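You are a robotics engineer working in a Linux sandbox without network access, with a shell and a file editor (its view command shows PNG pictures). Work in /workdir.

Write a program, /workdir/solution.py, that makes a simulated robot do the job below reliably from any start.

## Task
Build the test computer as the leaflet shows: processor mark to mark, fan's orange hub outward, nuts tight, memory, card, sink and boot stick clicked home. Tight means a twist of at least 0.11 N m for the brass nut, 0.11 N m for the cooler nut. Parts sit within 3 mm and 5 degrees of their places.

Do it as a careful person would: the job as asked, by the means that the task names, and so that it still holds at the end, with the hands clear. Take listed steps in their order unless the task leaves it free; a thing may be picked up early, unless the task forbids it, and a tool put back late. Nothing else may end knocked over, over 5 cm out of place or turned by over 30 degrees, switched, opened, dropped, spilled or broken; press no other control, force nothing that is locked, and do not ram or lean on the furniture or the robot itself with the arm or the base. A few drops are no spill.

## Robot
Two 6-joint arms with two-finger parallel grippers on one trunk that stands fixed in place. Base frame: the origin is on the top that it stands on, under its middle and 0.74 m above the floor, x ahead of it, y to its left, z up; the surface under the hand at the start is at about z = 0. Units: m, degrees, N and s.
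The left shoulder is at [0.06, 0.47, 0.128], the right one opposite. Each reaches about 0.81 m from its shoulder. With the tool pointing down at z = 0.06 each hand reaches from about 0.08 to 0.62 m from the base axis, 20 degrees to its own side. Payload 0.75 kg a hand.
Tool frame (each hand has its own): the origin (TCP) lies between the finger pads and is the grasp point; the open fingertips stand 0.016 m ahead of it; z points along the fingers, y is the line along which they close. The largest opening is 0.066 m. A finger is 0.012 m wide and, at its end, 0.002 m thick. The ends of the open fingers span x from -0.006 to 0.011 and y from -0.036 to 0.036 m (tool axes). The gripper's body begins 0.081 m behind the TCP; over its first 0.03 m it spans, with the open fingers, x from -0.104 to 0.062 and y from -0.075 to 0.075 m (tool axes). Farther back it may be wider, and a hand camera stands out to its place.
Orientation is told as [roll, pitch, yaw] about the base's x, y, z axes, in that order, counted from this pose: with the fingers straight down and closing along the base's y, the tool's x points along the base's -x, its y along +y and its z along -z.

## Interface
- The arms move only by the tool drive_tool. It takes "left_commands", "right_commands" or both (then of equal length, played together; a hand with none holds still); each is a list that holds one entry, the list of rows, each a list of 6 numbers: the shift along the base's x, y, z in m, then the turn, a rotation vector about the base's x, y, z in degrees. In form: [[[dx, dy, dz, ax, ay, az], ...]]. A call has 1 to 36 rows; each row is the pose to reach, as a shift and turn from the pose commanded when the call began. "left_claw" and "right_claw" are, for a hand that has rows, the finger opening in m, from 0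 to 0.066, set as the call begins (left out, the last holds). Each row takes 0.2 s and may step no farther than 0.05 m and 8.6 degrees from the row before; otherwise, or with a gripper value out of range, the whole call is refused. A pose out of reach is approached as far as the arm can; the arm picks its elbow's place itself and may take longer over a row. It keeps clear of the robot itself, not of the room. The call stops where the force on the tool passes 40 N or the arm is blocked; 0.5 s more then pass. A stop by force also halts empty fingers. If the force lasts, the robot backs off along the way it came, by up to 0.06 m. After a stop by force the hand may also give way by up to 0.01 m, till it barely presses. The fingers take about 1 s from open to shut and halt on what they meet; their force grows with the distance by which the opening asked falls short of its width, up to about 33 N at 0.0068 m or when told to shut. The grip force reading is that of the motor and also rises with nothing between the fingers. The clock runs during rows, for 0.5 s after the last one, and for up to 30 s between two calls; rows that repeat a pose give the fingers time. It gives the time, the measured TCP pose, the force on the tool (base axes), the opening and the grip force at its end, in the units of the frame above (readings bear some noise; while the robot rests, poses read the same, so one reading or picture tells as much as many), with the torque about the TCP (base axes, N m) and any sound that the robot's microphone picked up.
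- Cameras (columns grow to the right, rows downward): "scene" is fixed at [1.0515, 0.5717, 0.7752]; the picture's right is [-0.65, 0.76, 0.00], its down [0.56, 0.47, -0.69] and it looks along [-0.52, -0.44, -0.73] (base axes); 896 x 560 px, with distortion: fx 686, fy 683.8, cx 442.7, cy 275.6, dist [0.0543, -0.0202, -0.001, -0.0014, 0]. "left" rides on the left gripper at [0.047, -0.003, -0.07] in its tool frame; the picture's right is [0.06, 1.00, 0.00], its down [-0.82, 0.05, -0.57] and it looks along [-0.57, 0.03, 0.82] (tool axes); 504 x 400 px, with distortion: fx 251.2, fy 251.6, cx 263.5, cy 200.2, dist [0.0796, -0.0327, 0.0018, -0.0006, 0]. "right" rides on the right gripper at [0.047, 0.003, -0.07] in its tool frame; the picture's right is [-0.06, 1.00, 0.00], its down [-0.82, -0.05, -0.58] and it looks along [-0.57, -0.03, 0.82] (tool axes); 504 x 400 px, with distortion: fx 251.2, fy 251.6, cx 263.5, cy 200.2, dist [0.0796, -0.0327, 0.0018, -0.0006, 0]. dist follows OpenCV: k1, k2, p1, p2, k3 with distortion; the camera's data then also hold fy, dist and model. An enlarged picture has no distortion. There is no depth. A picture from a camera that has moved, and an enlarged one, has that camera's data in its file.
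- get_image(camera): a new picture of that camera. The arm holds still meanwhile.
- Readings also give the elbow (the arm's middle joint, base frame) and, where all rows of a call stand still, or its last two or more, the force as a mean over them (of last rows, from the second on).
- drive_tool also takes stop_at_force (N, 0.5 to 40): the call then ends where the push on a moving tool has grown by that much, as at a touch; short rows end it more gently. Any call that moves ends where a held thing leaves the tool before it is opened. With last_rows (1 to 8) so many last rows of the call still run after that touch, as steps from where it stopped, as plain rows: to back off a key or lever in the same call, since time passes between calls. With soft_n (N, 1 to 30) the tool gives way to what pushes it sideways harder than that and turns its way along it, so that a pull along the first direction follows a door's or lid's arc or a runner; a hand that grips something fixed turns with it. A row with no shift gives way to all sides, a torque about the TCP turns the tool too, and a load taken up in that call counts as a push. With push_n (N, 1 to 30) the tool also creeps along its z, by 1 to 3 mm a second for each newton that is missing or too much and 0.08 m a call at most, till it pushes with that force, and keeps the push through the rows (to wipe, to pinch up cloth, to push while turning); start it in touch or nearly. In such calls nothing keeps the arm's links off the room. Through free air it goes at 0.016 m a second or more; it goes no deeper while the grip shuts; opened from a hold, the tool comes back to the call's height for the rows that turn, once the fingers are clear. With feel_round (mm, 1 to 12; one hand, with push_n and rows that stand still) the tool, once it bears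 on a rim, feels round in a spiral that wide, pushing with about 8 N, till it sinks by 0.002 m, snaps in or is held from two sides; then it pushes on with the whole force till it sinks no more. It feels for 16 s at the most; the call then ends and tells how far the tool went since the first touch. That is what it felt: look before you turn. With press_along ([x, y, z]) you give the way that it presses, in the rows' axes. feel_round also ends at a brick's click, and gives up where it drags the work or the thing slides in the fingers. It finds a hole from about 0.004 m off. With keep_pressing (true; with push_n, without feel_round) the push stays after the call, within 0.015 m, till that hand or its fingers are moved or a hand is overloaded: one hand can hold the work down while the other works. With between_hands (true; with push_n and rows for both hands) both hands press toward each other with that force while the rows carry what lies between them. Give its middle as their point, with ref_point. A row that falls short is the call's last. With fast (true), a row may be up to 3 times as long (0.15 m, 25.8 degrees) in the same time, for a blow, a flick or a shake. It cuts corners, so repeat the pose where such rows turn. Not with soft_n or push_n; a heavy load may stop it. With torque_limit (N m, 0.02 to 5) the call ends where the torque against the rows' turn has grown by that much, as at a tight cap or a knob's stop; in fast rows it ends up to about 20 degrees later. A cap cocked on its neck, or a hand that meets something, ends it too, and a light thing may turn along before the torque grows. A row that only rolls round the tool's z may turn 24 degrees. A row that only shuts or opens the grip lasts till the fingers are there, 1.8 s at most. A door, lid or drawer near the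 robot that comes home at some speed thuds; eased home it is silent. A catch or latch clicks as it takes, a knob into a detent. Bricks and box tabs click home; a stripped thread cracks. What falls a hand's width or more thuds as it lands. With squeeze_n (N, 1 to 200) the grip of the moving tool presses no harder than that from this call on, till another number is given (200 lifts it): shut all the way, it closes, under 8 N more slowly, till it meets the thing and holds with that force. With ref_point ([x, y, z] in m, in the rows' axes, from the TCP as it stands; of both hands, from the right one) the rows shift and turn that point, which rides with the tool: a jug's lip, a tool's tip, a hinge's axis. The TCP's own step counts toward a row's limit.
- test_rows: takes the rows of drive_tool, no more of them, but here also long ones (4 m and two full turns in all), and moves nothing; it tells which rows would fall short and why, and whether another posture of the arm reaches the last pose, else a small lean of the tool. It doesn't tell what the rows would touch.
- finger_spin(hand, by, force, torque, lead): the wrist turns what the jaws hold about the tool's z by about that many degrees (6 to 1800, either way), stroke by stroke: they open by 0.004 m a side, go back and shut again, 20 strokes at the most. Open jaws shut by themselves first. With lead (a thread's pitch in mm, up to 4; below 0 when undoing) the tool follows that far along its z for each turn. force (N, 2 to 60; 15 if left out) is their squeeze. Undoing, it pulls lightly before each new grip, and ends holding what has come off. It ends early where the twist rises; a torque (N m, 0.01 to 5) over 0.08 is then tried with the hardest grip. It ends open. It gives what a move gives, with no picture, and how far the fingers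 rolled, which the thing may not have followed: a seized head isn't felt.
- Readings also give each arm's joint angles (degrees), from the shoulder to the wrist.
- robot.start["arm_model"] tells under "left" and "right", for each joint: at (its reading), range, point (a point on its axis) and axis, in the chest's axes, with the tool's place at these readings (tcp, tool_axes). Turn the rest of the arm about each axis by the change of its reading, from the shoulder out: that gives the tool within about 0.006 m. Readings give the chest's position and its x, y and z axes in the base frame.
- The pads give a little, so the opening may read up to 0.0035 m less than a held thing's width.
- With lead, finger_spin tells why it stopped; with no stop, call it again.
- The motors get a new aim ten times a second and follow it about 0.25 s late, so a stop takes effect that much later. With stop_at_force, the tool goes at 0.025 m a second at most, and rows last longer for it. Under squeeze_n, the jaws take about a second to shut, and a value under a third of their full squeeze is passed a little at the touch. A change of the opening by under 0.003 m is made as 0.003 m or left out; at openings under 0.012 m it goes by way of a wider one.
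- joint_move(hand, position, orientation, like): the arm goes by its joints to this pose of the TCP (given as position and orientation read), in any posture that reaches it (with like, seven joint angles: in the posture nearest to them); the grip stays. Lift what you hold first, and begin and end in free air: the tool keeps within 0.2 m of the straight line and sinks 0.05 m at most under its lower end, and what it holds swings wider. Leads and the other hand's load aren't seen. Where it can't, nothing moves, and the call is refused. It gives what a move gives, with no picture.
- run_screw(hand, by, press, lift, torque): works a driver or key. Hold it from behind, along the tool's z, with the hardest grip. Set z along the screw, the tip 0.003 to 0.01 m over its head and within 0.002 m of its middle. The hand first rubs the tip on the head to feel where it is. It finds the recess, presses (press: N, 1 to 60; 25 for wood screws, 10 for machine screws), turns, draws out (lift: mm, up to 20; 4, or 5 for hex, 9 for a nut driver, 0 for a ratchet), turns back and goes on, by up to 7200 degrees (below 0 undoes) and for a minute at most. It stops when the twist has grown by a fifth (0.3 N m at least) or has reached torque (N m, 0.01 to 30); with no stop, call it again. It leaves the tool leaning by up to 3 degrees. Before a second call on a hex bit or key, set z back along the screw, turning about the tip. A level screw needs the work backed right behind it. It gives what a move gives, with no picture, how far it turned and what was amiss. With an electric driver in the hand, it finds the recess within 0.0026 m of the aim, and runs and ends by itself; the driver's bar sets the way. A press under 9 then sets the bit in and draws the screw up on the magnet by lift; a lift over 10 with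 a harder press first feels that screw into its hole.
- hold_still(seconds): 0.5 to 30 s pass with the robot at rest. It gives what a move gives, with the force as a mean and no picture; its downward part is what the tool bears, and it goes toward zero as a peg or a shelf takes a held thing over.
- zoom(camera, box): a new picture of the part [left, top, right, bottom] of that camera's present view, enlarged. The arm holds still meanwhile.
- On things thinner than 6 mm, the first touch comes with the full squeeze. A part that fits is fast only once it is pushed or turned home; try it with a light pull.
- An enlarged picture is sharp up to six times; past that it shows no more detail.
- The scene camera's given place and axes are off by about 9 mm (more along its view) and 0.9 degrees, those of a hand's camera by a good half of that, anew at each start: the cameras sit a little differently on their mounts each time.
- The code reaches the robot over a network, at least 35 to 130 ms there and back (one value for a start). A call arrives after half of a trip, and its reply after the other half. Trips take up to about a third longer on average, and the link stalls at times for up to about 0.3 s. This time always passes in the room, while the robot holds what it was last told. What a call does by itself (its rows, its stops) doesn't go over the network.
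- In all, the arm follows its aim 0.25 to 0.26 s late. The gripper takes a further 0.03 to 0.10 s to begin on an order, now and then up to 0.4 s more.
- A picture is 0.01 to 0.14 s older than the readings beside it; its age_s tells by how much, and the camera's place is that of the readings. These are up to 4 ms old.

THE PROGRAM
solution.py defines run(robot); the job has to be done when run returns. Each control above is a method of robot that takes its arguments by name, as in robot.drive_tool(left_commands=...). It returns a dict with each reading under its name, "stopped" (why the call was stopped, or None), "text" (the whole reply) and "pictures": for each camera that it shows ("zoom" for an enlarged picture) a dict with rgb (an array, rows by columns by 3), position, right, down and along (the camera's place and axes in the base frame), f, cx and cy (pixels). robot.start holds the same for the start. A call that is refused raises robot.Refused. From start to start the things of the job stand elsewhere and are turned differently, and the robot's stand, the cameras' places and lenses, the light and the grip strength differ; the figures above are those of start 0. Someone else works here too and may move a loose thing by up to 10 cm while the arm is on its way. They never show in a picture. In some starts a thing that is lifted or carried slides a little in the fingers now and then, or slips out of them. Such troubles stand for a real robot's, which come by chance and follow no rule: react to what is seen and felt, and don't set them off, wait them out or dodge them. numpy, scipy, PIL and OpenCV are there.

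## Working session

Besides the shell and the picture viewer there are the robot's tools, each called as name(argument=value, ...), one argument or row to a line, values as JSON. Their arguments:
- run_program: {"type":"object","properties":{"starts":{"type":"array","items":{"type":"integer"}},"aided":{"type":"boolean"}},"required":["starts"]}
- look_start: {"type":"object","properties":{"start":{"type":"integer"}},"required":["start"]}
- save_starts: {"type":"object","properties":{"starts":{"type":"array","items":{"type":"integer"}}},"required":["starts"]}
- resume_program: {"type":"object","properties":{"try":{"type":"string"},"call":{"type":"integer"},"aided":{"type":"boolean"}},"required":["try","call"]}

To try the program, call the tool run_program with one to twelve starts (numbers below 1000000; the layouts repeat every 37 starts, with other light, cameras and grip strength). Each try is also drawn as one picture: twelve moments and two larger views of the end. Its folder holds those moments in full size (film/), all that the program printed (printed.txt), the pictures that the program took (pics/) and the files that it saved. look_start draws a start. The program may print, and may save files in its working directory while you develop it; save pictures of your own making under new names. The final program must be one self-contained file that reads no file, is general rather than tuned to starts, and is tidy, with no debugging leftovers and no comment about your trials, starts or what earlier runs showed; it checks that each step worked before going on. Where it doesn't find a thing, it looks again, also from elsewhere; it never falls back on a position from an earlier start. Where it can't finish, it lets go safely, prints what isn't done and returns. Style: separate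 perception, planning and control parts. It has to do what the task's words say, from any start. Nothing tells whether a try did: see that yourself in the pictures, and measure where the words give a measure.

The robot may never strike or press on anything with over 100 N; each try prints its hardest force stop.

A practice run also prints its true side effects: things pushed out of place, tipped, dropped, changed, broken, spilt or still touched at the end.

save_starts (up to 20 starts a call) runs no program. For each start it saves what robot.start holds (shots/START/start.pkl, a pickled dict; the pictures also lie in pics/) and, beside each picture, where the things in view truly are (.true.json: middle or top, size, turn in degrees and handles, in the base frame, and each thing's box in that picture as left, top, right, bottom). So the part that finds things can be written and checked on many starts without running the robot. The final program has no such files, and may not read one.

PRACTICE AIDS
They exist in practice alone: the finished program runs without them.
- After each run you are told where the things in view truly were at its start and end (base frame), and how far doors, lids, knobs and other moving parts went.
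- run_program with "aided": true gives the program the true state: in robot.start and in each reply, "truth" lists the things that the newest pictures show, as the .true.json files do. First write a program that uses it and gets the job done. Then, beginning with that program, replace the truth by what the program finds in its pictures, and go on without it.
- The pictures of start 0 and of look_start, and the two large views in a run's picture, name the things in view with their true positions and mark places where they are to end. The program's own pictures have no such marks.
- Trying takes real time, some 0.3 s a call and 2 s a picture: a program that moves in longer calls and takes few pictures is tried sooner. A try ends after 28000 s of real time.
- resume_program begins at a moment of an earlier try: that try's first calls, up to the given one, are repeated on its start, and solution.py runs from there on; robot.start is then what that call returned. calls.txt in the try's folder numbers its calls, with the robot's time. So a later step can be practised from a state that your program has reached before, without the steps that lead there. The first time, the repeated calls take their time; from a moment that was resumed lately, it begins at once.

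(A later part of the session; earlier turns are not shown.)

```bash
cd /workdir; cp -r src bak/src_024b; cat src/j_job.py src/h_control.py
```

```text
# ======================================================================================
# The job, step by step as the leaflet shows it
# ======================================================================================

ATTEMPTS, PATIENCE = 8, 1000
NEARBY, STANDING, ANYWHERE = (0.17, True), (2.0, False), (2.0, True)


@dataclass(eq=False)
class Step:
    """A seat and the parts of which any one may go into it."""
    title: str
    parts: list
    seat: Seat


def leaflet_steps(world):
    frame, board = world.frame, world.board
    return ([Step("main board", [board], Seat(frame, at(0, -42, 25.6)))]
            + [Step("brass nut on the board", world.brass_nuts, Seat(frame, at(*spot, 25.6))) for spot in BOARD_STUDS]
            + [Step("coin cell", [world.coin], Seat(board, at(83, -5, 1.7))),
               Step("chipset sink", [world.sink], Seat(board, at(79, 45, 1.5))),
               Step("processor", [world.processor], Seat(board, at(20, 0, 2.75))),
               Step("contact frame", [world.contact_frame], Seat(board, at(20, 0, 0))),
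               Step("tower cooler", [world.cooler], Seat(board, at(20, 0, 7.4)))]
            + [Step("cooler nut", world.cooler_nuts, Seat(board, at(*spot, 18.4))) for spot in COOLER_STUDS]
            + [Step("fan", [world.fan], Seat(world.cooler, at(0, -33, 27)))]
            + [Step("memory stick", [stick], Seat(board, at(*MEMORY_SLOTS[slot], 2.7))) for stick, slot in zip(world.memory, (2, 0))]
            + [Step("video card", [world.card], Seat(board, at(-80, 20, 2.8))),
               Step("brass nut on the post", world.brass_nuts, Seat(frame, at(*POST, 139.6))),
               Step("boot stick", [world.boot_stick], Seat(board, at(83, -45.5, 3.7)))]
            + [Step("slim drive", [drive], Seat(frame, at(*bay, 16.3))) for drive, bay in zip(world.drives, BAYS)])


class Job:
    def __init__(self, robot, start):
        self.robot, self.world = robot, World(start)
        self.eyes = Eyes(robot, self.world, start)
        self.skills = Skills(robot, self.world, self.eyes)
        self.steps = leaflet_steps(self.world)
        self.estimate = self.world.estimate
        self.seated, self.done, self.oriented, self.pressed = {}, [], set(), []

    def calibrate(self):
        """Find the trays from the scene camera, then learn each arm's errors from its own camera's views of them."""
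        world, eyes, skills = self.world, self.eyes, self.skills
        views = (eyes.view("scene") if attempt else eyes.plain["scene"] for attempt in range(4))
        if not any(eyes.measure(view, world.table, eyes.fixtures(), effort=4 + 6 * attempt) for attempt, view in enumerate(views)):
            raise Trouble("the trays aren't seen")
        for arm in world.arms.values():
            eyes.measure_fingers(eyes.plain[arm.name], arm, 2)
        for arm in world.arms.values():
            skills.rest(arm)
        for corners in BENCH_HALVES[:2]:
            eyes.measure(eyes.view("scene", corners), world.table, eyes.fixtures())
        for part in world.parts:
            if part.kind.size > 0.05:
                part.known = eyes.inspect("scene", part, None, World.RESTING, least=0.52)[1]
        for arm in world.arms.values():
            for x, y, distance in ((0.05, 0.33, 0.3), (0.08, 0.2, 0.24)):
                point = np.array([x, y * arm.side, 0])
                if skills.look_at(point, distance, arms=[arm]):
                    view = eyes.view(arm.name)
                    eyes.measure_fingers(view, arm)
                    eyes.measure(view, world.table, eyes.fixtures(), effort=3)
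                    eyes.spot(arm.name, view, [part for part in world.unknown if part.kind.stands], point, 0.25)

    def survey(self):
        """Find the parts that aren't in their holders, and pull the frame within easy reach."""
        world, skills = self.world, self.skills
        self.calibrate()
        for part in world.unknown:
            try:
                part.known or skills.search(part, [STANDING] if part.kind.stands else [NEARBY, ANYWHERE])
            except Missing as missing:
                print(missing)
        note("SURVEY", [(part.name, dd(at(), part.pose)) for part in world.parts if part.moved or not part.known])
        drag = plan_drag(world)
        try:
            if drag:
                skills.drag_frame(*drag)
        except Trouble as trouble:
            print(trouble)
            skills.withdraw()
            self.eyes.find_frame()

    def lose(self, part):
        """Forget where a part is, but for a hint at where to look first."""
        part.haunts.append(part.pose)
        self.estimate.attach(part, self.world.table, part.pose, ASTRAY)
        self.seated.pop(part, None)
        self.oriented.discard(part)
        part.known = False

    def choose(self, step):
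        """Of the parts that fit a seat, the one that is easiest to take."""
        def cost(part):
            try:
                return plan_pick(self.world, part).cost + 20 * (1 - part.pose[2, 2]) if part.known else 1000
            except Trouble:
                return 500

        spare = [part for part in step.parts if part not in self.seated]
        return spare[0] if len(spare) == 1 else min(spare, key=cost)

    def orient(self, part):
        if len(part.kind.twins) > 1 and part not in self.oriented:
            self.skills.orient(part)
            self.oriented.add(part)

    def clear_away(self, blocker, part):
        """Move something that keeps the hand from a part."""
        skills = self.skills
        try:
            skills.take(blocker, plan_pick(self.world, blocker))
            skills.put_aside(blocker, part)
        except Trouble:
            skills.withdraw()
            if skills.holds(blocker):
                skills.put_aside(blocker)
            else:
                self.lose(blocker)
                skills.search(blocker, [NEARBY, ANYWHERE])
            raise

    def bring(self, part, seat):
        """Carry a part to its seat, by way of the other hand or of a place to stand if need be. Tells the last stance."""
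        world, skills = self.world, self.skills
        for _ in range(10):
            self.orient(part)
            if not world.holder(part) and lies_flat(part):
                shove = part.kind is not CARD and plan_shove(world, part)
                if shove:
                    note("SHOVE", shove[0].cost, shove[1] / MM)
                    skills.shove(part, *shove)
                    continue
                skills.raise_flat(part)
            try:
                route = plan_route(world, part, seat)
            except NoRoute:
                if world.holder(part):
                    skills.put_aside(part)
                    raise
                blocker = blocker_of(world, part)
                if blocker:
                    self.clear_away(blocker, part)
                else:
                    skills.take(part, plan_pick(world, part))
                continue
            note("ROUTE", part.name, [(s.arm.name[0], round(s.cost), round(np.degrees(np.arccos(-s.tool[2, 2]))) if s.place is not None else 0) for s in route.stances], route.in_air)
            stances = route.stances
            if not world.holder(part):
                skills.take(part, stances[0])
                if skills.has_slid(part, stances[0]):
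                    continue
            if len(stances) == 2:
                return stances[1]
            if not route.in_air:
                skills.park(part, stances[1])
                continue
            skills.pass_over(part, stances[1], stances[2])
            if len(stances) == 4 and not skills.has_slid(part, stances[3]):
                return stances[3]
        raise Trouble(f"the {part.name} doesn't get nearer to its place")

    def nearest_seat(self, part, seat):
        """Of the ways in which a part may sit in a seat, the one nearest to how it lies."""
        turn = max(part.kind.alike, key=lambda turn: np.trace(inverse(seat.pose @ turn) @ part.pose))
        return Seat(seat.base, seat.local @ turn)

    def lies_in(self, part, seat):
        move, turn = difference(self.nearest_seat(part, seat).pose, part.pose)
        return np.linalg.norm(move[:2]) < 2 * MM and move[2] < 0.4 * (part.kind.mouth + 1.5 * part.kind.snug) * MM and (
            np.linalg.norm(turn[:2] if part.kind.screws else turn) < (10 if part.kind is COIN else 4) * DEG)

    def place(self, part, seat):
        """Put a part into its seat and click it home if it is of that kind."""
        world, skills, kind = self.world, self.skills, part.kind
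        height = kind.snug * MM
        self.orient(part)
        if not world.holder(part) and self.lies_in(part, seat):
            seat, clicked, sits = self.nearest_seat(part, seat), False, True
            height = np.clip(skills.offset(part, seat)[2] + MM, 0, height) if kind.screws else height
            self.estimate.attach(part, seat.base, raised(height)(seat.local), LET_GO)
        else:
            stance = self.bring(part, seat)
            seat = Seat(seat.base, inverse(seat.base.pose) @ stance.place)
            clicked = skills.set_in(part, seat, stance)
            sits = clicked or skills.review(stance.arm.name, part, seat, height)
        near = np.linalg.norm(skills.offset(part, seat)) < height + 4 * MM
        if not clicked and not kind.screws and (sits == kind.clicks or kind is MEMORY) and near:
            stance = plan_press(world, part)
            clicked = skills.press(part, stance, 56 if kind.clicks else 8)
            sits = clicked or skills.review(stance.arm.name, part, seat, height)
            self.pressed.append(part)
        silent = kind.clicks and self.pressed.count(part) > 1 and clearance(part, seat) < 0.5 * height + 0.5 * MM
        if not sits or kind.clicks and not clicked and not silent:
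            raise Trouble(f"the {part.name} isn't home")
        skills.note_seated(part, seat, height * kind.screws)
        if kind is FAN:
            skills.orient(part)
            if not self.lies_in(part, seat):
                raise Trouble("the fan's orange hub doesn't face outward")
        self.seated[part] = seat
        self.forget_tries()

    def forget_tries(self):
        for arm in self.world.arms.values():
            arm.tried.clear()

    def tighten(self, nut):
        """Turn a nut until it is felt to be tight and seen to be down. One that sinks too low is upside down."""
        skills = self.skills
        for attempt in range(4):
            seat = self.seated[nut]
            stance, angle = plan_stroke(self.world, nut, seat)
            note("STROKE", stance.arm.name, angle / DEG, np.degrees(np.arccos(-stance.tool[2, 2])))
            twist = skills.screw(nut, seat, stance, angle)
            skills.review(stance.arm.name, nut, seat, 0)
            offset = skills.offset(nut, seat)
            if np.linalg.norm(offset[:2]) > 3 * MM or offset[2] > nut.kind.mouth * MM - MM:
                raise Missing(f"the {nut.name} isn't on its stud")
            if offset[2] < -2 * MM and twist < TIGHT_TWIST / 2:
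                self.estimate.attach(nut, seat.base, nut.local @ NUT_FLIP, LET_GO)
                self.place(nut, self.seated.pop(nut))
                continue
            down = offset[2] < (1.4 if twist > TIGHT_TWIST else 1.0) * MM
            skills.note_seated(nut, seat, 0 if down else offset[2])
            if down and twist > TIGHT_TWIST / (1 + attempt):
                print(f"The {nut.name} is down, and the fingers slip on it at a twist of about {twist:.2f} N m.")
                return
        raise Trouble(f"the {nut.name} doesn't come tight")

    def carry_out(self, step):
        """Do one step, and try again from how things then stand whenever it goes wrong."""
        self.forget_tries()
        part, deadline = self.choose(step), self.skills.clock + PATIENCE
        for _ in range(ATTEMPTS):
            if self.skills.clock > deadline:
                break
            try:
                if not part.known:
                    self.skills.search(part, [NEARBY, ANYWHERE] if part.haunts else [STANDING, ANYWHERE])
                if part not in self.seated:
                    self.place(part, step.seat)
                if part.kind.screws:
                    self.tighten(part)
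                self.done.append(step)
                return
            except Exception as trouble:
                print(f"{step.title}: {trouble}")
                note("TROUBLE", repr(trouble), "" if isinstance(trouble, Trouble) else __import__("traceback").format_exc())
                self.skills.withdraw()
                if not self.skills.holds(part) and (part not in self.seated or isinstance(trouble, Missing)):
                    self.lose(part)
                    self.eyes.find_frame()
        raise Trouble(f"giving up on the {step.title}")

    def finish(self):
        """Put down what is still held, take the hands away and tell what isn't done."""
        for arm in self.world.arms.values():
            try:
                for part in filter(self.skills.holds, self.world.family(arm.tool)):
                    self.skills.put_aside(part)
                self.skills.rest(arm)
            except Exception as trouble:
                print(trouble)
        left = [step.title for step in self.steps if step not in self.done]
        print("Not done: " + ", ".join(left) if left else "The test computer is built.")

    def run(self):
        try:
            self.survey()
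            for step in self.steps:
                self.carry_out(step)
        except Exception as trouble:
            print(trouble)
        finally:
            self.finish()


def run(robot):
    Job(robot, first_look(robot)).run()
# ======================================================================================
# Control: moving the soft, sticky joints to where they are wanted
# ======================================================================================

SAG = np.radians([0, -0.115, -0.115, -0.8, -0.7, 0])
DEAD_BAND = np.radians([0.28, 0.33, 0.52, 0.15, 0.13, 0.3])
DEAD_BAND_PER_LOAD = np.radians([0, 0.035, 0, 0, 0, 0])
STIFFNESS = np.array([100, 310, 350, 70, 80, 14])
ROW_SCATTER = spread(1.0, 0.12)
JOINT_SCATTER = np.radians([0.04, 0.04, 0.06, 0.1, 0.1, 0.1])
JOINT_SETS = np.array(list(product((False, True), repeat=6)))[1:]
MOST_ROWS, LONGEST_ROW, WIDEST_TURN, STRIDE = 36, 0.049, 8.4 * DEG, 0.044
EVEN = np.array([1, 1, 1, 0.03, 0.03, 0.03])


class Dropped(Trouble):
    """The fingers have lost what they held."""


class Refusal(Trouble):
    """The robot hasn't taken an order."""


class Hand:
    """Drives one arm. It aims each joint past its goal by the joint's sag and friction, which it learns as it goes."""

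    def __init__(self, robot, world, arm):
        self.robot, self.world, self.arm, self.name = robot, world, arm, arm.name
        self.learnt = np.zeros((6, 2))
        self.unsure = np.tile(np.diag(np.radians([0.15, 0.1]) ** 2), (6, 1, 1))
        self.reply, self.heard, self.free_twist = robot.start, "", 0.08
        self.load, self.held_width, self.pushing = 0.0, None, False
        self._lose_track()

    @property
    def tool(self):
        return self.arm.tool.pose

    @property
    def force(self):
        return self.world.stand.pose[:3, :3] @ self.reply[self.name + "_force"]

    @property
    def twist(self):
        """The torque on the tool about the vertical."""
        return self.reply[self.name + "_torque"][2]

    @property
    def heard_click(self):
        return "snap" in self.heard or "click" in self.heard

    def lead(self, joints, heading):
        """How far the motors must aim past the joints to keep them there, or to move them on in the heading."""
        now = posture(joints)
        weight = now.gravity()
        band = DEAD_BAND + DEAD_BAND_PER_LOAD * np.abs(weight) + self.learnt[:, 1]
        return SAG * weight + self.load * now.jacobian(now.tool[:3, 3])[2] / STIFFNESS + self.learnt[:, 0] + heading * band

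    def _learn(self, aim, heading, drift, scatter):
        self.unsure += np.diag([drift, 0.015 * DEG]) ** 2
        miss = aim - self.arm.joints - self.lead(self.arm.joints, heading)
        for joint in np.flatnonzero((heading != 0) & (np.abs(miss) < 0.9 * DEG)):
            row = np.array([1, heading[joint]])
            cross = self.unsure[joint] @ row
            gain = cross / (row @ cross + scatter[joint] ** 2)
            self.learnt[joint] += gain * miss[joint]
            self.unsure[joint] -= np.outer(gain, cross)

    def _row_scatter(self):
        now = posture(self.arm.joints)
        back = np.linalg.pinv(now.jacobian(now.tool[:3, 3]))
        return np.sqrt(np.diag(back @ ROW_SCATTER @ back.T))

    def _pose_for(self, aim):
        return self.arm.nominal @ posture(aim).tool

    def _at_ease(self):
        """The commanded pose under which the arm stays where it is and presses on nothing."""
        return self._pose_for(self.arm.joints + self.lead(self.arm.joints, 0))

    def _lose_track(self):
        """After a call that moved the commanded pose by itself, guess it from the readings."""
        self.command, self.exact = self._at_ease(), False

    def _call(self, name, **arguments):
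        try:
            self.reply = getattr(self.robot, name)(**arguments)
        except self.robot.Refused as refusal:
            raise Refusal(str(refusal)) from refusal
        self.heard += "".join(text for text in self.reply["text"].splitlines() if text.startswith("heard"))
        for arm in self.world.arms.values():
            arm.read(self.reply)
        done = not self.reply["stopped"] and "out of reach" not in self.reply["text"]
        if not done:
            self._lose_track()
        if self.held_width is not None:
            if self.arm.opening < self.held_width - max(1.2 * MM, 0.3 * self.held_width):
                self.load, self.held_width = 0.0, None
                raise Dropped(f"it slipped out of the {self.name} hand")
            if "left the tool" in self.reply["text"]:
                self.shut()
                raise Trouble(f"it came loose in the {self.name} hand")
        return done

    def _jump(self, command):
        """Set the commanded pose outright, which is more exact than rows. Tells whether the robot took the order."""
        angles = Rotation.from_matrix(command[:3, :3] @ DOWN).as_euler("xyz", degrees=True)
        before = self.command, self.exact
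        self.command, self.exact = command, True
        try:
            self._call("joint_move", hand=self.name, position=command[:3, 3].tolist(), orientation=angles.tolist(),
                       like=list(self.reply[self.name + "_joint angles"]))
        except Refusal as refusal:
            note("REFUSED", str(refusal))
            self.command, self.exact = before
            return False
        return True

    def play(self, commands, claw=None, **options):
        """Run through commanded poses, a row for each. Tells whether all of them were run."""
        rows, scale = [self.command], 3 if options.get("fast") else 1
        for command in commands:
            start = rows[-1]
            move, turn = difference(start, command)
            count = int(max(np.linalg.norm(move) / LONGEST_ROW, np.linalg.norm(turn) / WIDEST_TURN) / scale) + 1
            rows += [between(start, command, (index + 1) / count) for index in range(count)]
        if claw is not None:
            overrun = MM if 0 < claw < self.arm.opening - 3 * MM else 0
            options[self.name + "_claw"] = float(np.clip(claw + overrun, 0, WIDEST))
        for first in range(1, len(rows), MOST_ROWS):
            batch = rows[first:first + MOST_ROWS]
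            steps = [np.r_[move, turn / DEG].tolist() for move, turn in (difference(self.command, row) for row in batch)]
            before, self.command = self.command, batch[-1]
            try:
                if not self._call("drive_tool", **{self.name + "_commands": [steps]}, **options):
                    return False
            except Refusal:
                self.command = before
                raise
        return True

    def follow(self, waypoints, claw=None, longest=STRIDE, shortest=8 * MM, free=True, before=0, after=0):
        """Go along a path in joint space that begins where the arm is, with some still rows before and after."""
        expected, commands, self.pushing = self.arm.joints, [self._at_ease()] * before, False
        for joints in paced([self.arm.joints] + list(waypoints), longest, shortest)[0]:
            heading = np.sign(joints - expected) * (np.abs(joints - expected) > 0.06 * DEG)
            expected = np.where(heading != 0, joints, expected)
            aim = expected + self.lead(expected, heading)
            commands.append(self._pose_for(aim))
        done = self.play(commands + commands[-1:] * after, claw, fast=bool(longest > LONGEST_ROW))
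        if done and free and self.exact:
            self._learn(aim, heading, 0.1 * DEG, self._row_scatter())
        return done

    def slide(self, target, claw=None, **options):
        """Move the tool along a straight line."""
        return self.follow(line(self.arm, self.tool, target), claw, **options)

    def get_clear(self, opening, room=8 * MM):
        """Draw back until the hand has some room round it, also with its fingers at another opening."""
        waypoints = way_out(self.world, self.arm, max(opening, self.arm.opening), room)
        if waypoints:
            self.follow(waypoints)

    def travel(self, target, claw=None):
        """Bring the tool to a pose by a free way. The fingers move only where they have room for it."""
        if claw is not None and abs(claw - self.arm.opening) < 1.5 * MM:
            claw = None
        if claw is not None:
            router = Router(self.world, self.arm, max(self.arm.opening, claw))
            if min(router.room(self.arm.joints), router.room(self.arm.joints_for(target)[0])) < 8 * MM:
                self.get_clear(claw)
                self.play([self.command], claw)
                claw = None
        for lowest in (0, 0.25, 0.39):
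            router = Router(self.world, self.arm, max(self.arm.opening, claw or 0))
            done = self.follow(router.way(self.arm.joints, self.arm.joints_for(target)[0], lowest), claw)
            if not self.exact:
                self._jump(self._at_ease())
            if done or np.linalg.norm(self.miss(target) * EVEN) < 8 * MM:
                return
        raise Trouble(f"the {self.name} arm is blocked")

    def miss(self, target, focus=None):
        """The shift at focus and the turn that are left to the target."""
        focus = self.tool[:3, 3] if focus is None else focus
        change = target @ inverse(self.tool)
        return np.r_[carry(change, focus) - focus, rotvec(change)]

    def nudge(self, target, focus=None, weights=EVEN, push=None, wary=False):
        """A short step toward the target with as few joints as will do, since each joint that moves adds scatter.
        With push, a force at focus, the motors lean on as far as it takes to exert it there.
        A wary step may land on something, so nothing is learnt from it if it ends short."""
        focus = self.tool[:3, 3] if focus is None else focus
        effect, way = self.arm.linkage.effect(focus), unit(self.miss(target, focus)[:3])
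        weighted, wanted = effect * weights[:, None], self.miss(target, focus) * weights
        whole = self.arm.joints_for(target)[0] - self.arm.joints
        if 0.5 * DEG < np.abs(whole).max() < 25 * DEG and np.linalg.norm(wanted) > 4 * MM:
            wanted = weighted @ whole
        columns = weighted[None] * JOINT_SETS[:, None]
        steps = np.linalg.solve(columns.transpose(0, 2, 1) @ columns + 0.004 ** 2 * np.eye(6),
                                (wanted @ columns)[..., None])[..., 0]
        costs = ((steps @ weighted.T - wanted) ** 2).sum(axis=1) + JOINT_SETS @ ((weighted * JOINT_SCATTER) ** 2).sum(axis=0)
        step = steps[(costs + 0.01 ** 2 * (steps ** 2).sum(axis=1)).argmin()]
        strain = np.zeros(6) if push is None else effect[:3].T @ push / STIFFNESS
        aim = self.arm.joints + step + strain + self.lead(self.arm.joints + step, np.sign(step))
        self.pushing = push is not None
        exact = self._jump(self._pose_for(aim))
        if not exact:
            self.play([self._pose_for(aim)])
        if self.exact and push is None and not (wary and self.miss(target, focus)[:3] @ way > 2 * MM):
            self._learn(aim, np.sign(step), 0.02 * DEG, JOINT_SCATTER if exact else self._row_scatter())

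    def settle(self, target, tolerance, focus=None, weights=EVEN, tries=5, wary=False):
        """Nudge until the readings show the tool near enough to the target; tells the miss that is left."""
        for attempt in range(tries + 1):
            left = np.linalg.norm(self.miss(target, focus) * weights)
            if left < tolerance * (1 + 0.15 * attempt) or attempt == tries:
                return left
            self.nudge(target, focus, weights, wary=wary)

    def haul(self, target, tries=24):
        """Drag what the fingers hold over the table in short steps, pulling harder whenever it sticks."""
        pull = 6.0
        for _ in range(tries):
            miss, before = self.miss(target)[:3] * [1, 1, 0], self.tool[:3, 3]
            if np.linalg.norm(miss) < 4 * MM or pull > 30:
                return
            step = unit(miss) * min(np.linalg.norm(miss), 8 * MM)
            self.nudge(shift(step - miss) @ target, push=unit(miss) * pull)
            share = (self.tool[:3, 3] - before) @ step / (step @ step)
            pull += 2 * (share < 0.3) - 1.5 * (share > 1.2)
            note("haul", pull, self.miss(target)[:3] / MM, self.force)

    def ease(self):
        """Stop pushing, so that the hand doesn't lunge once it is free."""
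        if self.pushing and not self._jump(self._at_ease()):
            self.play([self._at_ease()])
        self.pushing = False

    def shut(self):
        """Close the fingers and tell how far apart they stay."""
        self.ease()
        self.play([self._at_ease()], 0)
        return self.arm.opening

    def open(self, opening):
        self.pushing |= self.load > 0.5
        self.load, self.held_width = 0.0, None
        self.ease()
        self.play([self._at_ease()], opening)
```

```bash
cd /workdir; sed -n 1,300p src/i_skills.py
```

```text
# ======================================================================================
# Control: finding, taking, passing, setting in, pressing and screwing
# ======================================================================================

GRIPPED = spread((0.7, 0.4, 0.7), (1.2, 2.0, 1.2))
SLIPPED = spread((0.4, 0.1, 0.4), (0.3, 1.0, 0.3))
SLID = spread((4, 0.3, 4), (1, 7, 1))
SWUNG = spread((10, 0.3, 10), (1, 22, 1))
LET_GO = spread(0.8, 1.2)
SEATED = spread((0.4, 0.4, 0.15), (0.15, 0.15, 0.4))
THREAD_PITCH = 0.7 * MM
TIGHT_TWIST = 0.08
SLANT = 3 * DEG
BENCH_HALVES = [box((-300, 215), ys, (0, 60), None).corners * MM for ys in ((150, 540), (-520, -150), (-180, 180))]
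LOOKOUTS = np.array([(x, y, 0) for x in (-230, -90, 40, 150) for y in range(-480, 481, 160) if x > -200 or abs(y) > 300]) * MM


class Missing(Trouble):
    """A part isn't where it was thought to be."""


def weights_for(kind, seat, height=1.0):
    """How much the shifts and turns of a part matter as it is set in."""
    half = (kind.shape.high - kind.shape.low) / 2
    tilts = np.maximum(0.5 * half[1::-1], 0.036 + 0.6 * kind.mouth * MM)
    spin = 0.008 if len(kind.alike) > 4 else np.clip(half[:2].max(), 0.022, 0.075)
    return np.r_[1, 1, height, tilts, spin + 0.6 * np.linalg.norm(seat.heel)]


def foot_offsets(part, seat):
    """How far the corners of a part's foot are from their places in a seat."""
    corners = part.shape.corners
    foot = np.array([part.kind.middle] if len(part.kind.alike) > 4 else corners[corners[:, 2] < part.kind.middle[2]])
    return carry(part.pose, foot) - carry(seat.pose, foot)


def clearance(part, seat):
    """How high a part stands above its seat, at the highest corner of its foot."""
    return foot_offsets(part, seat)[:, 2].max()


def heel_of(part):
    """A memory stick that is held near one end goes in with that end first, since a touch on the other would swing it."""
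    along = carry(inverse(part.local), PAD)[0]
    return X * np.sign(along) * part.shape.high[0] * (part.kind is MEMORY and abs(along) > 0.022)


class Skills:
    def __init__(self, robot, world, eyes):
        self.world, self.eyes, self.estimate = world, eyes, world.estimate
        self.hands = {arm: Hand(robot, world, arm) for arm in world.arms.values()}

    @property
    def clock(self):
        return max(hand.reply["t"] for hand in self.hands.values())

    def rest(self, arm):
        if np.linalg.norm(arm.tool.pose[:3, 3] - rest_pose(arm)[:3, 3]) > 0.03:
            self.hands[arm].travel(rest_pose(arm))

    def use(self, arm):
        """An arm's hand, once the other arm has made room."""
        self.rest(self.world.other(arm))
        return self.hands[arm]

    def withdraw(self):
        """Lift the hands off whatever they were at."""
        for hand in self.hands.values():
            with suppress(Trouble):
                if hand.tool[2, 3] < 0.17:
                    hand.slide(raised(0.02)(hand.tool))
                hand.get_clear(0, 12 * MM)

    def holds(self, part):
        arm = self.world.holder(part)
        return arm is not None and self.hands[arm].held_width is not None

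    def look_at(self, point, distance, bearing=None, arms=None):
        """Bring a free hand's camera to bear on a point. Tells the hand's name, or None if none gets there."""
        free = [arm for arm in arms or self.hands if self.hands[arm].held_width is None]
        for arm in sorted(free, key=lambda arm: np.linalg.norm(arm.shoulder.pose[:3, 3] - point)):
            tool = lookout(self.world, arm, point, distance, bearing)
            if tool is not None:
                self.use(arm).travel(tool, WIDEST)
                return arm.name
        return None

    def views(self, near, reach):
        """Views of the bench within reach of a point: first the scene camera's, then the hands', the nearest first."""
        def nearest(points):
            return sorted(points, key=lambda point: np.linalg.norm(np.reshape(point, (-1, 3)).mean(axis=0) - near))

        for arm in self.hands:
            self.rest(arm)
        local = reach < 0.3
        for corners in [near + reach * box((-1, 1), (-1, 1), (0, 0.3), None).corners] if local else nearest(BENCH_HALVES):
            yield "scene", self.eyes.view("scene", corners)
        around = [near + 0.06 * way for way in (0 * X, X, -X, Y, -Y)]
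        for point in around if local else nearest(LOOKOUTS):
            camera = self.look_at(point, 0.27)
            if camera:
                yield camera, self.eyes.view(camera)

    def examine(self, part):
        """Look at a part from several sides to learn just how it lies. Tells whether it is really there."""
        sights = [self.eyes.sight_of("scene", part)]
        for side in (1, -1):
            camera = self.look_at(part.middle, 0.14 + 1.2 * part.kind.size, unit(0.2 * X + 0.5 * side * Y - Z))
            if camera:
                sights.insert(0, self.eyes.sight_of(camera, part))
        return self.eyes.locate(part, sights)

    def search(self, part, rounds):
        """Find a part in rounds of (reach from its last place, whether it may have fallen), and others on the way."""
        near, last, ruled_out = part.middle * [1, 1, 0], part.pose, []
        for reach, fallen in rounds:
            for camera, view in self.views(near, reach):
                self.eyes.measure(view, self.world.table, self.eyes.fixtures(), effort=2)
                sought = [part] if fallen else [each for each in self.world.unknown if each.kind.stands or each is part]
                self.eyes.spot(camera, view, sought, near, reach, fallen, ruled_out)
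                if part.known and (not fallen or self.examine(part)):
                    return
                if part.known:
                    ruled_out.append(part.middle)
                    part.known, part.local = False, last
        raise Missing(f"the {part.name} isn't found")

    def orient(self, part):
        """Settle by its colours which way round a part lies whose outline doesn't tell."""
        if self.eyes.tell_apart("scene", part):
            return
        slant = 0.8 if part.shape.high[2] > 0.05 else 0.1
        for side, distance in ((1, 0.19), (-1, 0.19), (1, 0.25), (-1, 0.25)):
            camera = self.look_at(part.middle, distance, unit(side * slant * part.pose[:3, 1] - 0.6 * Z))
            if camera and self.eyes.tell_apart(camera, part):
                return
        print(f"It isn't clear which way round the {part.name} lies.")

    def in_hand(self, part, doubt):
        """A covariance given at the pads and in the tool's axes, as one of a held part's errors."""
        tool = inverse(part.local)
        return restated(doubt, tool[:3, :3], carry(tool, PAD))

    def tool_for(self, part, place):
        return place @ inverse(part.local)

    def grip(self, hand, part, stance):
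        """Shut the fingers on a part. They centre it and square it."""
        before, opening = hand.arm.opening, hand.shut()
        note("grip", part.name, opening / MM, stance.width / MM, hand.reply[hand.name + "_grip_force"])
        if not max(stance.width - 4 * MM, MM) < opening < stance.width + 4 * MM:
            hand.open(before)
            hand.slide(backed(hand.tool, 0.03) if self.world.holder(part) else raised(0.03)(hand.tool))
            raise Missing(f"the fingers missed the {part.name}")
        off = inverse(hand.tool) @ part.pose @ stance.grasp
        step = np.r_[carry(off, PAD) - PAD, rotvec(off)] * [1, 0, 1, 0, 1, 0]
        self.estimate.attach(part, hand.arm.tool, motion(step, PAD) @ inverse(stance.grasp), spread(0, 0))
        self.estimate.loosen(part, self.in_hand(part, GRIPPED))
        hand.load, hand.held_width, part.moved = part.kind.weight, min(opening, stance.width), True

    def check_held(self, hand, part):
        """See how a part sits in the hand, even if it has slid or swung. One that the fingers hide counts as unmoved."""
        before = part.local
        for camera, slack, effort in ((hand.name, SLIPPED, 2), (hand.name, SLID, 3), ("scene", SLID, 3),
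                                      (hand.name, SWUNG, 8), ("scene", SWUNG, 8)):
            if slack is SWUNG:
                hand.shut()
            if self.eyes.inspect(camera, part, None, self.in_hand(part, slack), effort=effort, least=0.45 + 0.007 * effort)[1]:
                if gap(PAD[None], [(part.shape, part.local)], 0.01) < 6 * MM or part.kind is CONTACT_FRAME:
                    return
                self.estimate.attach(part, part.parent, before, spread(0, 0))
                self.estimate.loosen(part, self.in_hand(part, GRIPPED))
        note("UNSEEN in hand", part.name)

    def has_slid(self, part, stance):
        """Whether a part sits in the hand so far from the planned grasp that the plan no longer holds."""
        move, turn = difference(stance.grasp @ shift(PAD), inverse(part.local) @ shift(PAD))
        return np.linalg.norm(move) > 3.5 * MM or np.linalg.norm(turn) > 7 * DEG

    def straddle(self, hand, part, stance, opening):
        """Bring the open fingers round a part from above. Tips that are to end close over the ground feel for it."""
        grasp, top = inverse(part.pose) @ stance.tool, carry(part.pose, part.shape.corners)[:, 2].max()
        rise = min(max(top - carry(stance.tool, PAD)[2], 0), 0.025) + 8 * MM
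        hand.travel(raised(rise + 13 * MM)(stance.tool), opening)
        for attempt in range(3):
            if not any(self.eyes.confirm(camera, part) for camera in (hand.name, "scene")):
                raise Missing(f"the {part.name} isn't where it was")
            target = part.pose @ grasp
            tips = carry(target, np.r_[TIP + Y * opening / 2, TIP - Y * opening / 2])
            grounded = gap(tips - 1.7 * MM * Z, self.world.bodies([part]), MM) < 0
            hand.settle(raised(rise)(target), 1.2 * MM, weights=EVEN * [1, 1, 0.4, 1, 1, 1])
            hand.nudge(raised(MM * (1 + grounded))(target), wary=True)
            if hand.miss(target)[2] > -5.5 * MM:
                left = hand.settle(raised(MM * grounded)(target), 0.6 * MM, carry(target, PAD), tries=3, wary=True)
                if grounded:
                    hand.nudge(raised(-MM)(target), push=-1.5 * Z)
                note("at grasp", left / MM, grounded, hand.miss(target)[:3] / MM, hand.force)
                if hand.miss(target)[2] > -(2.2 + 0.5 * attempt) * MM:
                    return
            note("BLOCKED", hand.miss(target)[:3] / MM, hand.force)
            hand.nudge(raised(rise + 10 * MM)(target))
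        raise Missing(f"the fingers don't get round the {part.name}")

    def take(self, part, stance):
        hand = self.use(stance.arm)
        stance.arm.tried.append(stance.tool)
        self.straddle(hand, part, stance, roomy_opening(self.world, part, stance))
        part.haunts.append(part.pose)
        perched = part.kind.screws and self.world.table.shape.top_near(part.middle[:2]) > (TRAY_FLOOR + 2) * MM
        self.grip(hand, part, stance)
        if perched:
            self.tug(hand, part)
        hand.slide(raised(0.03)(hand.tool))
        self.check_held(hand, part)
        note("taken", hand.force, hand.arm.opening / MM, dd(inverse(stance.grasp), part.local))

    def tug(self, hand, part):
        """Try with a light pull whether a gripped part comes off the tray's wall on which it sits."""
        start, target = hand.tool, raised(7 * MM)(hand.tool)
        hand.slide(target, free=False)
        note("tug", hand.miss(target)[:3] / MM, hand.force)
        if hand.miss(target)[2] > 5 * MM and hand.force[2] < -7:
            hand.nudge(start, wary=True)
            self.let_go(hand, part, self.world.table, hand.held_width)
            raise Trouble(f"the {part.name} is wedged fast on the tray")

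    def shove(self, part, stance, move):
        """Slide a part with the shut fingertips, in short steps and only while it gives way."""
        hand = self.use(stance.arm)
        stance.arm.tried.append(stance.tool)
        hand.travel(raised(0.025)(stance.tool), 0)
        hand.settle(stance.tool, MM, tries=3, wary=True)
        for share in np.linspace(0, 1, int(np.linalg.norm(move) / (5 * MM)) + 2)[1:]:
            target = shift(share * move) @ stance.tool
            hand.nudge(target, push=unit(move))
            note("shove", hand.miss(target)[:3] / MM, hand.force)
            if np.linalg.norm(hand.miss(target)[:3]) > 5 * MM:
                break
        hand.ease()
        hand.slide(shift(0.04 * Z - STAND_OFF * unit(move)) @ hand.tool)
        self.estimate.attach(part, self.world.table, shift(share * move - STAND_OFF * unit(move)) @ part.pose, ASTRAY)
        part.haunts.append(part.pose)
        if not self.examine(part):
            raise Missing(f"the {part.name} isn't where it was slid to")

    def slip_under(self, hand, part, tool):
        """Bring the lower of the open fingers down before a slab's edge, and slide it on until it meets the edge."""
        hand.travel(stood_off(part.pose @ tool, 0.03), WIDEST)
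        if not any(self.eyes.confirm(camera, part) for camera in (hand.name, "scene")):
            raise Missing(f"the {part.name} isn't where it was")
        target = part.pose @ tool
        ahead = unit(target[:3, 2] * [1, 1, 0])
        for distance in (0.014, 0):
            left = hand.settle(stood_off(target, distance), 0.8 * MM, tries=2, wary=True)
            note("before edge", hand.miss(stood_off(target, distance))[:3] / MM, hand.force)
            if left > 3.5 * MM:
                hand.slide(backed(hand.tool, 0.02))
                raise Missing(f"the finger doesn't get under the {part.name}")
        for _ in range(2):
            hand.nudge(shift(2 * MM * ahead - 0.5 * MM * Z) @ target, push=-Z)
            note("under", hand.miss(target)[:3] / MM, hand.force)
            if hand.miss(target)[:3] @ ahead < 0:
                break

    def raise_flat(self, part):
        """Take up a part that lies on its broad side, turning it about its far edge."""
        swing = (plan_rearing if part.kind is CARD else plan_scoop)(self.world, part)
        note("SWING", swing.arm.name, swing.cost, dd(at(), swing.before), dd(at(), swing.after), swing.tools[0][:3, 2], swing.tools[-1][:3, 2])
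        hand, start = self.use(swing.arm), inverse(swing.before) @ swing.tools[0]
        swing.arm.tried.append(swing.tools[0])
        if part.kind is CARD:
            self.straddle(hand, part, Stance(swing.arm, start, 0, swing.before, 0), opened(0, 8 * MM))
            hand.shut()
        else:
            self.slip_under(hand, part, start)
        tools = shift(-hand.miss(part.pose @ start)[:3]) @ part.pose @ inverse(swing.before) @ swing.tools
        part.haunts.append(part.pose)
        hand.follow(hand.arm.joints_for(tools[1:])[0], longest=10 * MM, shortest=5 * MM, free=False)
        note("swung", hand.miss(tools[-1])[:3] / MM, hand.force, hand.arm.opening / MM)
        grasp = inverse(swing.after) @ swing.tools[-1]
        self.estimate.attach(part, self.world.table, hand.tool @ inverse(grasp), ASTRAY)
        self.grip(hand, part, Stance(swing.arm, grasp, swing.width, part.pose, 0))
        hand.slide(raised(0.03)(hand.tool))
        self.estimate.loosen(part, self.in_hand(part, SLID))
        self.check_held(hand, part)
        note("raised", hand.force, hand.arm.opening / MM, dd(inverse(grasp), part.local))

    def pass_over(self, part, giving, taking):
        """One hand holds a part out and the other takes it."""
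        giver, taker = self.use(giving.arm), self.hands[taking.arm]
        giver.travel(self.tool_for(part, giving.place))
        self.check_held(giver, part)
        taker.travel(backed(part.pose @ taking.grasp, 0.04), meeting_opening(part.shape, giving, taking))
        for _ in range(3):
            for distance in (0.02, 0.0):
                self.eyes.inspect(taker.name, part, None, effort=2)
                target = backed(part.pose @ taking.grasp, distance)
                left = taker.settle(target, 0.8 * MM, carry(target, PAD), tries=3, wary=True)
                note("meet", left / MM, taker.arm.opening / MM, taker.force, giver.force)
            if left < 2.5 * MM:
```

```bash
cd /workdir; sed -n 301,600p src/i_skills.py
```

```text
                break
            taker.nudge(backed(target, 0.025))
            self.check_held(giver, part)
            self.eyes.inspect("scene", part, None, effort=2)
        else:
            taker.slide(backed(taker.tool, 0.03))
            raise Trouble(f"the hands don't meet at the {part.name}")
        self.grip(taker, part, taking)
        giver.open(opened(giving.width, LEAVING))
        giver.slide(backed(giver.tool, 0.05))
        self.check_held(taker, part)
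        note("passed", dd(inverse(taking.grasp), part.local))

    def offset(self, part, seat):
        """How far a part's foot is from its seat."""
        return carry(part.pose, seat.heel) - carry(seat.pose, seat.heel)

    def sight(self, hand, part, seat, cameras=2, slack=SLIPPED):
        """Look from the hand and from the scene camera how a held part stands to its seat."""
        self.estimate.loosen(self.world.frame, JOSTLED)
        self.estimate.loosen(part, self.in_hand(part, slack))
        seen = np.array([self.eyes.inspect(camera, part, seat.base, places=[seat.pose], effort=1 if slack is SLIPPED else 3)
                         for camera in (hand.name, "scene")[:cameras]])
        if not seen[:, 1].any():
            self.check_held(hand, part)
        note("sight", seen.ravel() * 1, dd(seat.pose, part.pose))
        return seen[:, 0].any()

    def lower(self, hand, part, seat, height, force, aside=np.zeros(3), sideways=0.0):
        """Go down to a height above the seat, or press with a force on what is met before. Tells the offset reached."""
        target = self.tool_for(part, shift(aside + Z * height) @ seat.pose)
        focus = carry(part.pose, np.array(part.kind.focus) * MM + seat.heel)
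        hand.nudge(target, focus, weights_for(part.kind, seat), unit(aside) * sideways - Z * force)
        note("lower", height / MM, force, aside[:2] / MM, sideways, dd(seat.pose, part.pose), hand.force)
        return self.offset(part, seat)

    def hover(self, hand, part, seat, height, aside=np.zeros(3), tolerance=0.5 * MM):
        place = shift(aside + Z * height) @ seat.pose
        focus = carry(place, np.array(part.kind.focus) * MM + seat.heel)
        return hand.settle(self.tool_for(part, place), tolerance, focus, weights_for(part.kind, seat, 0.3), 3)

    def part_with(self, hand, part, opening):
        """Open the fingers and lift them clear of a part."""
        hand.open(opening)
        above = carry(part.pose, part.shape.corners)[:, 2].max() - carry(hand.tool, TIP)[:, 2].min()
        hand.slide(raised(np.clip(above + 0.012, 0.028, 0.05))(hand.tool))

    def let_go(self, hand, part, base, width):
        stance = Stance(hand.arm, inverse(part.local), width, part.pose, 0)
        self.estimate.attach(part, base, inverse(base.pose) @ part.pose, LET_GO)
        self.part_with(hand, part, roomy_opening(self.world, part, stance))

    def set_down(self, part, stance, base, height=14 * MM):
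        """Leave a held part on something for a while."""
        hand, seat = self.use(stance.arm), Seat(base, inverse(base.pose) @ stance.place)
        hand.travel(self.tool_for(part, raised(height)(seat.pose)))
        self.sight(hand, part, seat, 1)
        self.hover(hand, part, seat, height - 11 * MM, tolerance=MM)
        part.haunts.append(seat.pose)
        for _ in range(3):
            if self.lower(hand, part, seat, -0.5 * MM, 1.5)[2] < 1.5 * MM:
                break
        self.let_go(hand, part, base, stance.width)
        if seat.local[2, 2] > 0.99:
            self.estimate.attach(part, base, upright(part.local, seat.local), LET_GO)

    def park(self, part, stance):
        world = self.world
        base = world.board if world.board.parent is world.frame else world.frame
        self.set_down(part, stance, world.table if abs(stance.place[1, 3]) > TRAY_Y[0] * MM else base)

    def put_aside(self, part, shunned=None):
        """Put a held part back into its holder, or lay it on the bare table."""
        self.set_down(part, plan_aside(self.world, part, shunned), self.world.table, 0.035)

    def rub(self, hand, part, seat, reach, slack):
        """Press a part lightly on its seat and push it this way and that. Tells whether it gets into the seat's mouth:
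        if it sinks, rests low, or is held from all sides."""
        mouth, snug = part.kind.mouth * MM, part.kind.snug * MM
        offset, spots = self.offset(part, seat), []
        first = offset[2]
        for turn in (0, 180, 90, 270, 45, 225, 135, 315):
            way = rot(Z * turn * DEG) @ seat.pose[:3, 0]
            for sideways in (1.0, 2.5):
                offset = self.lower(hand, part, seat, offset[2] - 1.5 * MM, 3, reach * way, sideways)
                depth = (mouth - offset[2] + slack) / (mouth - snug)
                if np.linalg.norm(offset[:2]) > 4 * MM:
                    return False
                if offset[2] < mouth - 3.5 * MM or depth > 0.3 and first - offset[2] > 0.6 * (mouth - snug):
                    return np.linalg.norm(offset[:2]) < 2.8 * MM
                if depth > 0.58 or offset @ way > 0.7 * reach:
                    break
            spots.append(offset[:2])
            if len(spots) >= 4 and depth > (0.35 if np.ptp(spots[-4:], axis=0).max() < 0.9 * reach else 0.58):
                return True
        return False

    def enter(self, hand, part, seat):
        """Feel a held part into the mouth of its seat, with a fresh look before each new try."""
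        mouth = part.kind.mouth * MM
        for attempt in range(5):
            if attempt:
                hand.nudge(self.tool_for(part, raised(mouth + 4 * MM)(seat.pose)))
                self.estimate.loosen(self.world.frame, 16 * JOSTLED)
                self.sight(hand, part, seat, slack=SLID if attempt % 2 == 0 else 4 * SLIPPED)
            left = self.hover(hand, part, seat, mouth + 2 * MM)
            note("enter", attempt, left / MM)
            offset = self.lower(hand, part, seat, max(mouth - 5 * MM, -MM), 2)
            if offset[2] < mouth - 3.5 * MM and np.linalg.norm(offset[:2]) < 2.5 * MM:
                return
            if self.rub(hand, part, seat, (1.3 + 0.35 * attempt) * MM, 0.2 * attempt * MM):
                return
        raise Trouble(f"the {part.name} doesn't go into its place")

    def lay_in(self, hand, part, seat):
        """Draw a stick whose heel is in its slot against the slot's end, line it up and lower its other end.
        Tells whether it lies in the slot."""
        back = 1.2 * MM * seat.heelward
        self.lower(hand, part, seat.slanted(SLANT), 0.5 * MM, 1, back, 2)
        self.sight(hand, part, seat, slack=4 * SLIPPED)
        for _ in range(3):
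            offset = self.lower(hand, part, seat.slanted(0.7 * SLANT), 0.5 * MM, 1, back, 1.5)
            if offset @ seat.heelward > -0.3 * MM and abs(difference(seat.pose, part.pose)[1][2]) < 0.2 * DEG:
                break
        for share in (0.2, -0.2):
            self.lower(hand, part, seat.slanted(share * SLANT), 0, 2, back, 1.5)
        self.sight(hand, part, seat, slack=4 * SLIPPED)
        return np.linalg.norm(self.offset(part, seat) * [0.7, 1, 1]) < 2.8 * MM

    def push_in(self, hand, part, seat, slack):
        """Take a part from the mouth of its seat on down, and home if it is one that clicks. Tells whether it got down."""
        kind = part.kind
        bottom = max(kind.let_go, kind.snug) * MM
        for force in (2, 3, 5):
            if self.offset(part, seat)[2] > bottom + 4 * MM:
                self.lower(hand, part, seat, bottom + 2 * MM, force)
        for force in (0,) if kind.let_go else (4, 6):
            if self.lower(hand, part, seat, bottom - 0.5 * MM, force)[2] < bottom + MM:
                break
        height = self.offset(part, seat)[2]
        if kind.clicks:
            if self.push_home(hand, part.pose[:3, 3]):
                return True
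            hand.ease()
            self.sight(hand, part, seat, slack=SLID)
            height = clearance(part, seat) + max(np.linalg.norm(self.offset(part, seat)[:2]) - 2 * MM, 0)
        return height < bottom + slack + 0.5 * kind.let_go * MM

    def approach(self, hand, part, seat):
        """Bring a held part close over its seat, and see how the two stand to each other."""
        mouth, aside = part.kind.mouth * MM, seat.pose[:3, :3] @ part.kind.aside * MM
        for _ in range(3):
            hand.travel(self.tool_for(part, shift(aside + Z * (mouth + 14 * MM)) @ seat.pose))
            if self.sight(hand, part, seat):
                self.hover(hand, part, seat, mouth + 4 * MM, aside / 3, MM)
                self.sight(hand, part, seat)
                return
            self.eyes.find_frame()
        raise Trouble(f"the place for the {part.name} isn't seen")

    def set_in(self, part, seat, stance):
        """Put a held part into its seat and let go of it. Tells whether it clicked."""
        hand, kind = self.use(stance.arm), part.kind
        stance.arm.tried.append(stance.tool)
        self.approach(hand, part, seat)
        part.haunts.append(raised(kind.snug * MM)(seat.pose))
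        hand.heard, seat = "", replace(seat, heel=heel_of(part))
        for slack in (1.2 * MM, 1.9 * MM, 2.6 * MM):
            self.enter(hand, part, seat.slanted(SLANT, MM))
            if self.lay_in(hand, part, seat) if seat.heel.any() else self.push_in(hand, part, seat, slack):
                clicked = kind.clicks and hand.heard_click
                self.let_go(hand, part, seat.base, stance.width)
                return clicked
            note("STUCK", dd(seat.pose, part.pose))
            hand.nudge(self.tool_for(part, raised((kind.mouth + 4) * MM)(seat.pose)))
            self.sight(hand, part, seat, slack=SLID)
        raise Trouble(f"the {part.name} sticks in its place")

    def review(self, camera, part, seat, height):
        """Look how a part sits that has been let go, and tell whether it is in its seat, at a height above it."""
        expected = raised(height)(seat.local)
        self.estimate.attach(part, seat.base, expected, restated(spread(1.2, 1.8), np.eye(3), part.kind.middle))
        self.estimate.loosen(self.world.frame, JOSTLED)
        seen = [self.eyes.inspect(name, part, seat.base, effort=2)[1] for name in (camera, "scene")]
        if not any(seen) and not self.eyes.confirm(camera, part, ASTRAY):
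            raise Missing(f"the {part.name} isn't seen in its place")
        most = min(0.65 * (part.kind.mouth * MM - height) + 0.3 * MM, 3.5 * MM)
        most += MM * (not part.kind.clicks and np.abs(foot_offsets(part, seat)[:, :2]).max() < 0.8 * MM)
        sits = np.linalg.norm(self.offset(part, seat)[:2]) < 2.8 * MM and clearance(part, seat) - height < most
        note("REVIEW", part.name, seen, sits, height / MM, clearance(part, seat) / MM, dd(seat.pose, part.pose))
        return sits

    def note_seated(self, part, seat, height=0.0):
        """From now on take a part to sit squarely in its seat, within the seat's play."""
        play = np.clip(part.local[:3, 3] - seat.local[:3, 3], -0.5 * MM, 0.5 * MM) * [1, 1, 0]
        self.estimate.attach(part, seat.base, shift(play + Z * height) @ seat.local, SEATED)

    def push_home(self, hand, point, most=48):
        """Push straight down ever harder until a click is heard, or the hand sinks because something slides."""
        start = hand.tool
        for force in range(8, most + 1, 4):
            if hand.heard_click or start[2, 3] - hand.tool[2, 3] > 7 * MM:
                break
            hand.nudge(raised(hand.tool[2, 3] - start[2, 3] - MM)(start), point, push=-Z * force)
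            note("push", force, dd(start, hand.tool), hand.force)
        return hand.heard_click

    def press(self, part, stance, most=48):
        """Press on a part with the tips of the shut fingers. Tells whether it clicked."""
        hand = self.use(stance.arm)
        hand.travel(raised(14 * MM)(stance.tool), 0)
        self.eyes.confirm(hand.name, part)
        target = part.pose @ stance.grasp
        hand.settle(raised(2.5 * MM)(target), 0.6 * MM)
        hand.heard = ""
        hand.nudge(raised(-MM)(target), push=-3 * Z)
        clicked = self.push_home(hand, carry(hand.tool, PAD), most)
        hand.ease()
        hand.slide(raised(0.025)(hand.tool))
        return clicked

    def screw(self, nut, seat, stance, angle):
        """Run a nut down its stud stroke by stroke, and go on until the hardest grip slips on it.
        Tells by how much the twist has grown in the end."""
        hand, turned = self.use(stance.arm), inverse(seat.pose) @ stance.place
        first, feed = self.offset(nut, seat)[2], THREAD_PITCH * angle / (360 * DEG)
        last = max(3, int(np.ceil(200 * DEG / angle)))

        def place(height):
            self.estimate.attach(nut, seat.base, raised(max(height, 0))(seat.local @ turned), SEATED)

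        place(0)
        opening = roomy_opening(self.world, nut, replace(stance, place=nut.pose), self.arc(nut, stance, angle))
        opening = min(opening, opened(stance.width, 4 * MM))
        place(first)
        stance.arm.tried.append(stance.tool)
        self.straddle(hand, nut, replace(stance, place=nut.pose), opening)
        twists, grown, free = [], 0.0, hand.free_twist
        for height in np.arange(first - feed, -3.5 * THREAD_PITCH, -feed):
            place(height + feed)
            self.swivel(hand, raised(-0.7 * MM)(self.arc(nut, stance, angle)), 0, 1, 2 * (height < THREAD_PITCH))
            twists.append(hand.twist)
            if hand.arm.opening < stance.width - 4 * MM:
                break
            if first > 2 * THREAD_PITCH:
                free = np.median(twists[:max(int(0.7 * first / feed), 2)])
            note("stroke", height / MM, twists[-1], hand.force, hand.arm.opening / MM)
            grown = np.median(twists[-last:]) - free if height < -0.4 * THREAD_PITCH else 0.0
            place(height)
            if grown > TIGHT_TWIST:
                break
            self.swivel(hand, self.arc(nut, stance, angle)[::-1], opening, 2)
            if len(twists) % (2 * last) == 0 and self.eyes.confirm(hand.name, nut, SEATED):
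                note("NUT", height / MM, dd(seat.pose, nut.pose))
        hand.free_twist = free
        self.part_with(hand, nut, opening)
        note("TWIST", grown, free, opening / MM, np.array(twists[-2 * last:]) - free)
        return grown

    def arc(self, nut, stance, angle):
        tools = [nut.pose @ pose(rot(-Z * turn)) @ stance.grasp for turn in np.linspace(0, angle, int(angle / (7 * DEG)) + 2)]
        return np.array(tools)

    def swivel(self, hand, tools, claw, before, after=0):
        """Set the fingers and go along an arc round a nut, the faster the less the hand leans."""
        stride = STRIDE * np.clip(2.6 - np.arccos(-tools[0, 2, 2]) / (22 * DEG), 1.25, 2.6)
        hand.follow(hand.arm.joints_for(tools)[0], claw, stride, stride, False, before, after)

    def drag_frame(self, stance, move):
        """Pull the frame over the table by one of its standoffs."""
        hand, frame = self.use(stance.arm), self.world.frame
        hand.travel(raised(0.025)(stance.tool), opened(stance.width, 2 * TAKING))
        self.eyes.measure(self.eyes.view(hand.name), frame, slack=JOSTLED)
        target = frame.pose @ stance.grasp
        hand.settle(target, MM)
        hand.shut()
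        start = hand.tool[:3, 3]
        hand.haul(shift(move) @ hand.tool)
        frame.local, frame.moved = shift((hand.tool[:3, 3] - start) * [1, 1, 0]) @ frame.local, True
        hand.open(opened(stance.width, 2 * TAKING))
        hand.slide(raised(0.04)(hand.tool))
        self.estimate.loosen(frame, restated(spread((2, 2, 0.05), (0.02, 0.02, 2)), np.eye(3), carry(stance.grasp, PAD)))
        for camera in ("scene", hand.name):
            self.eyes.measure(self.eyes.view(camera, carry(frame.pose, frame.shape.corners)), frame, effort=3)
        note("frame", dd(at(), frame.local))
```

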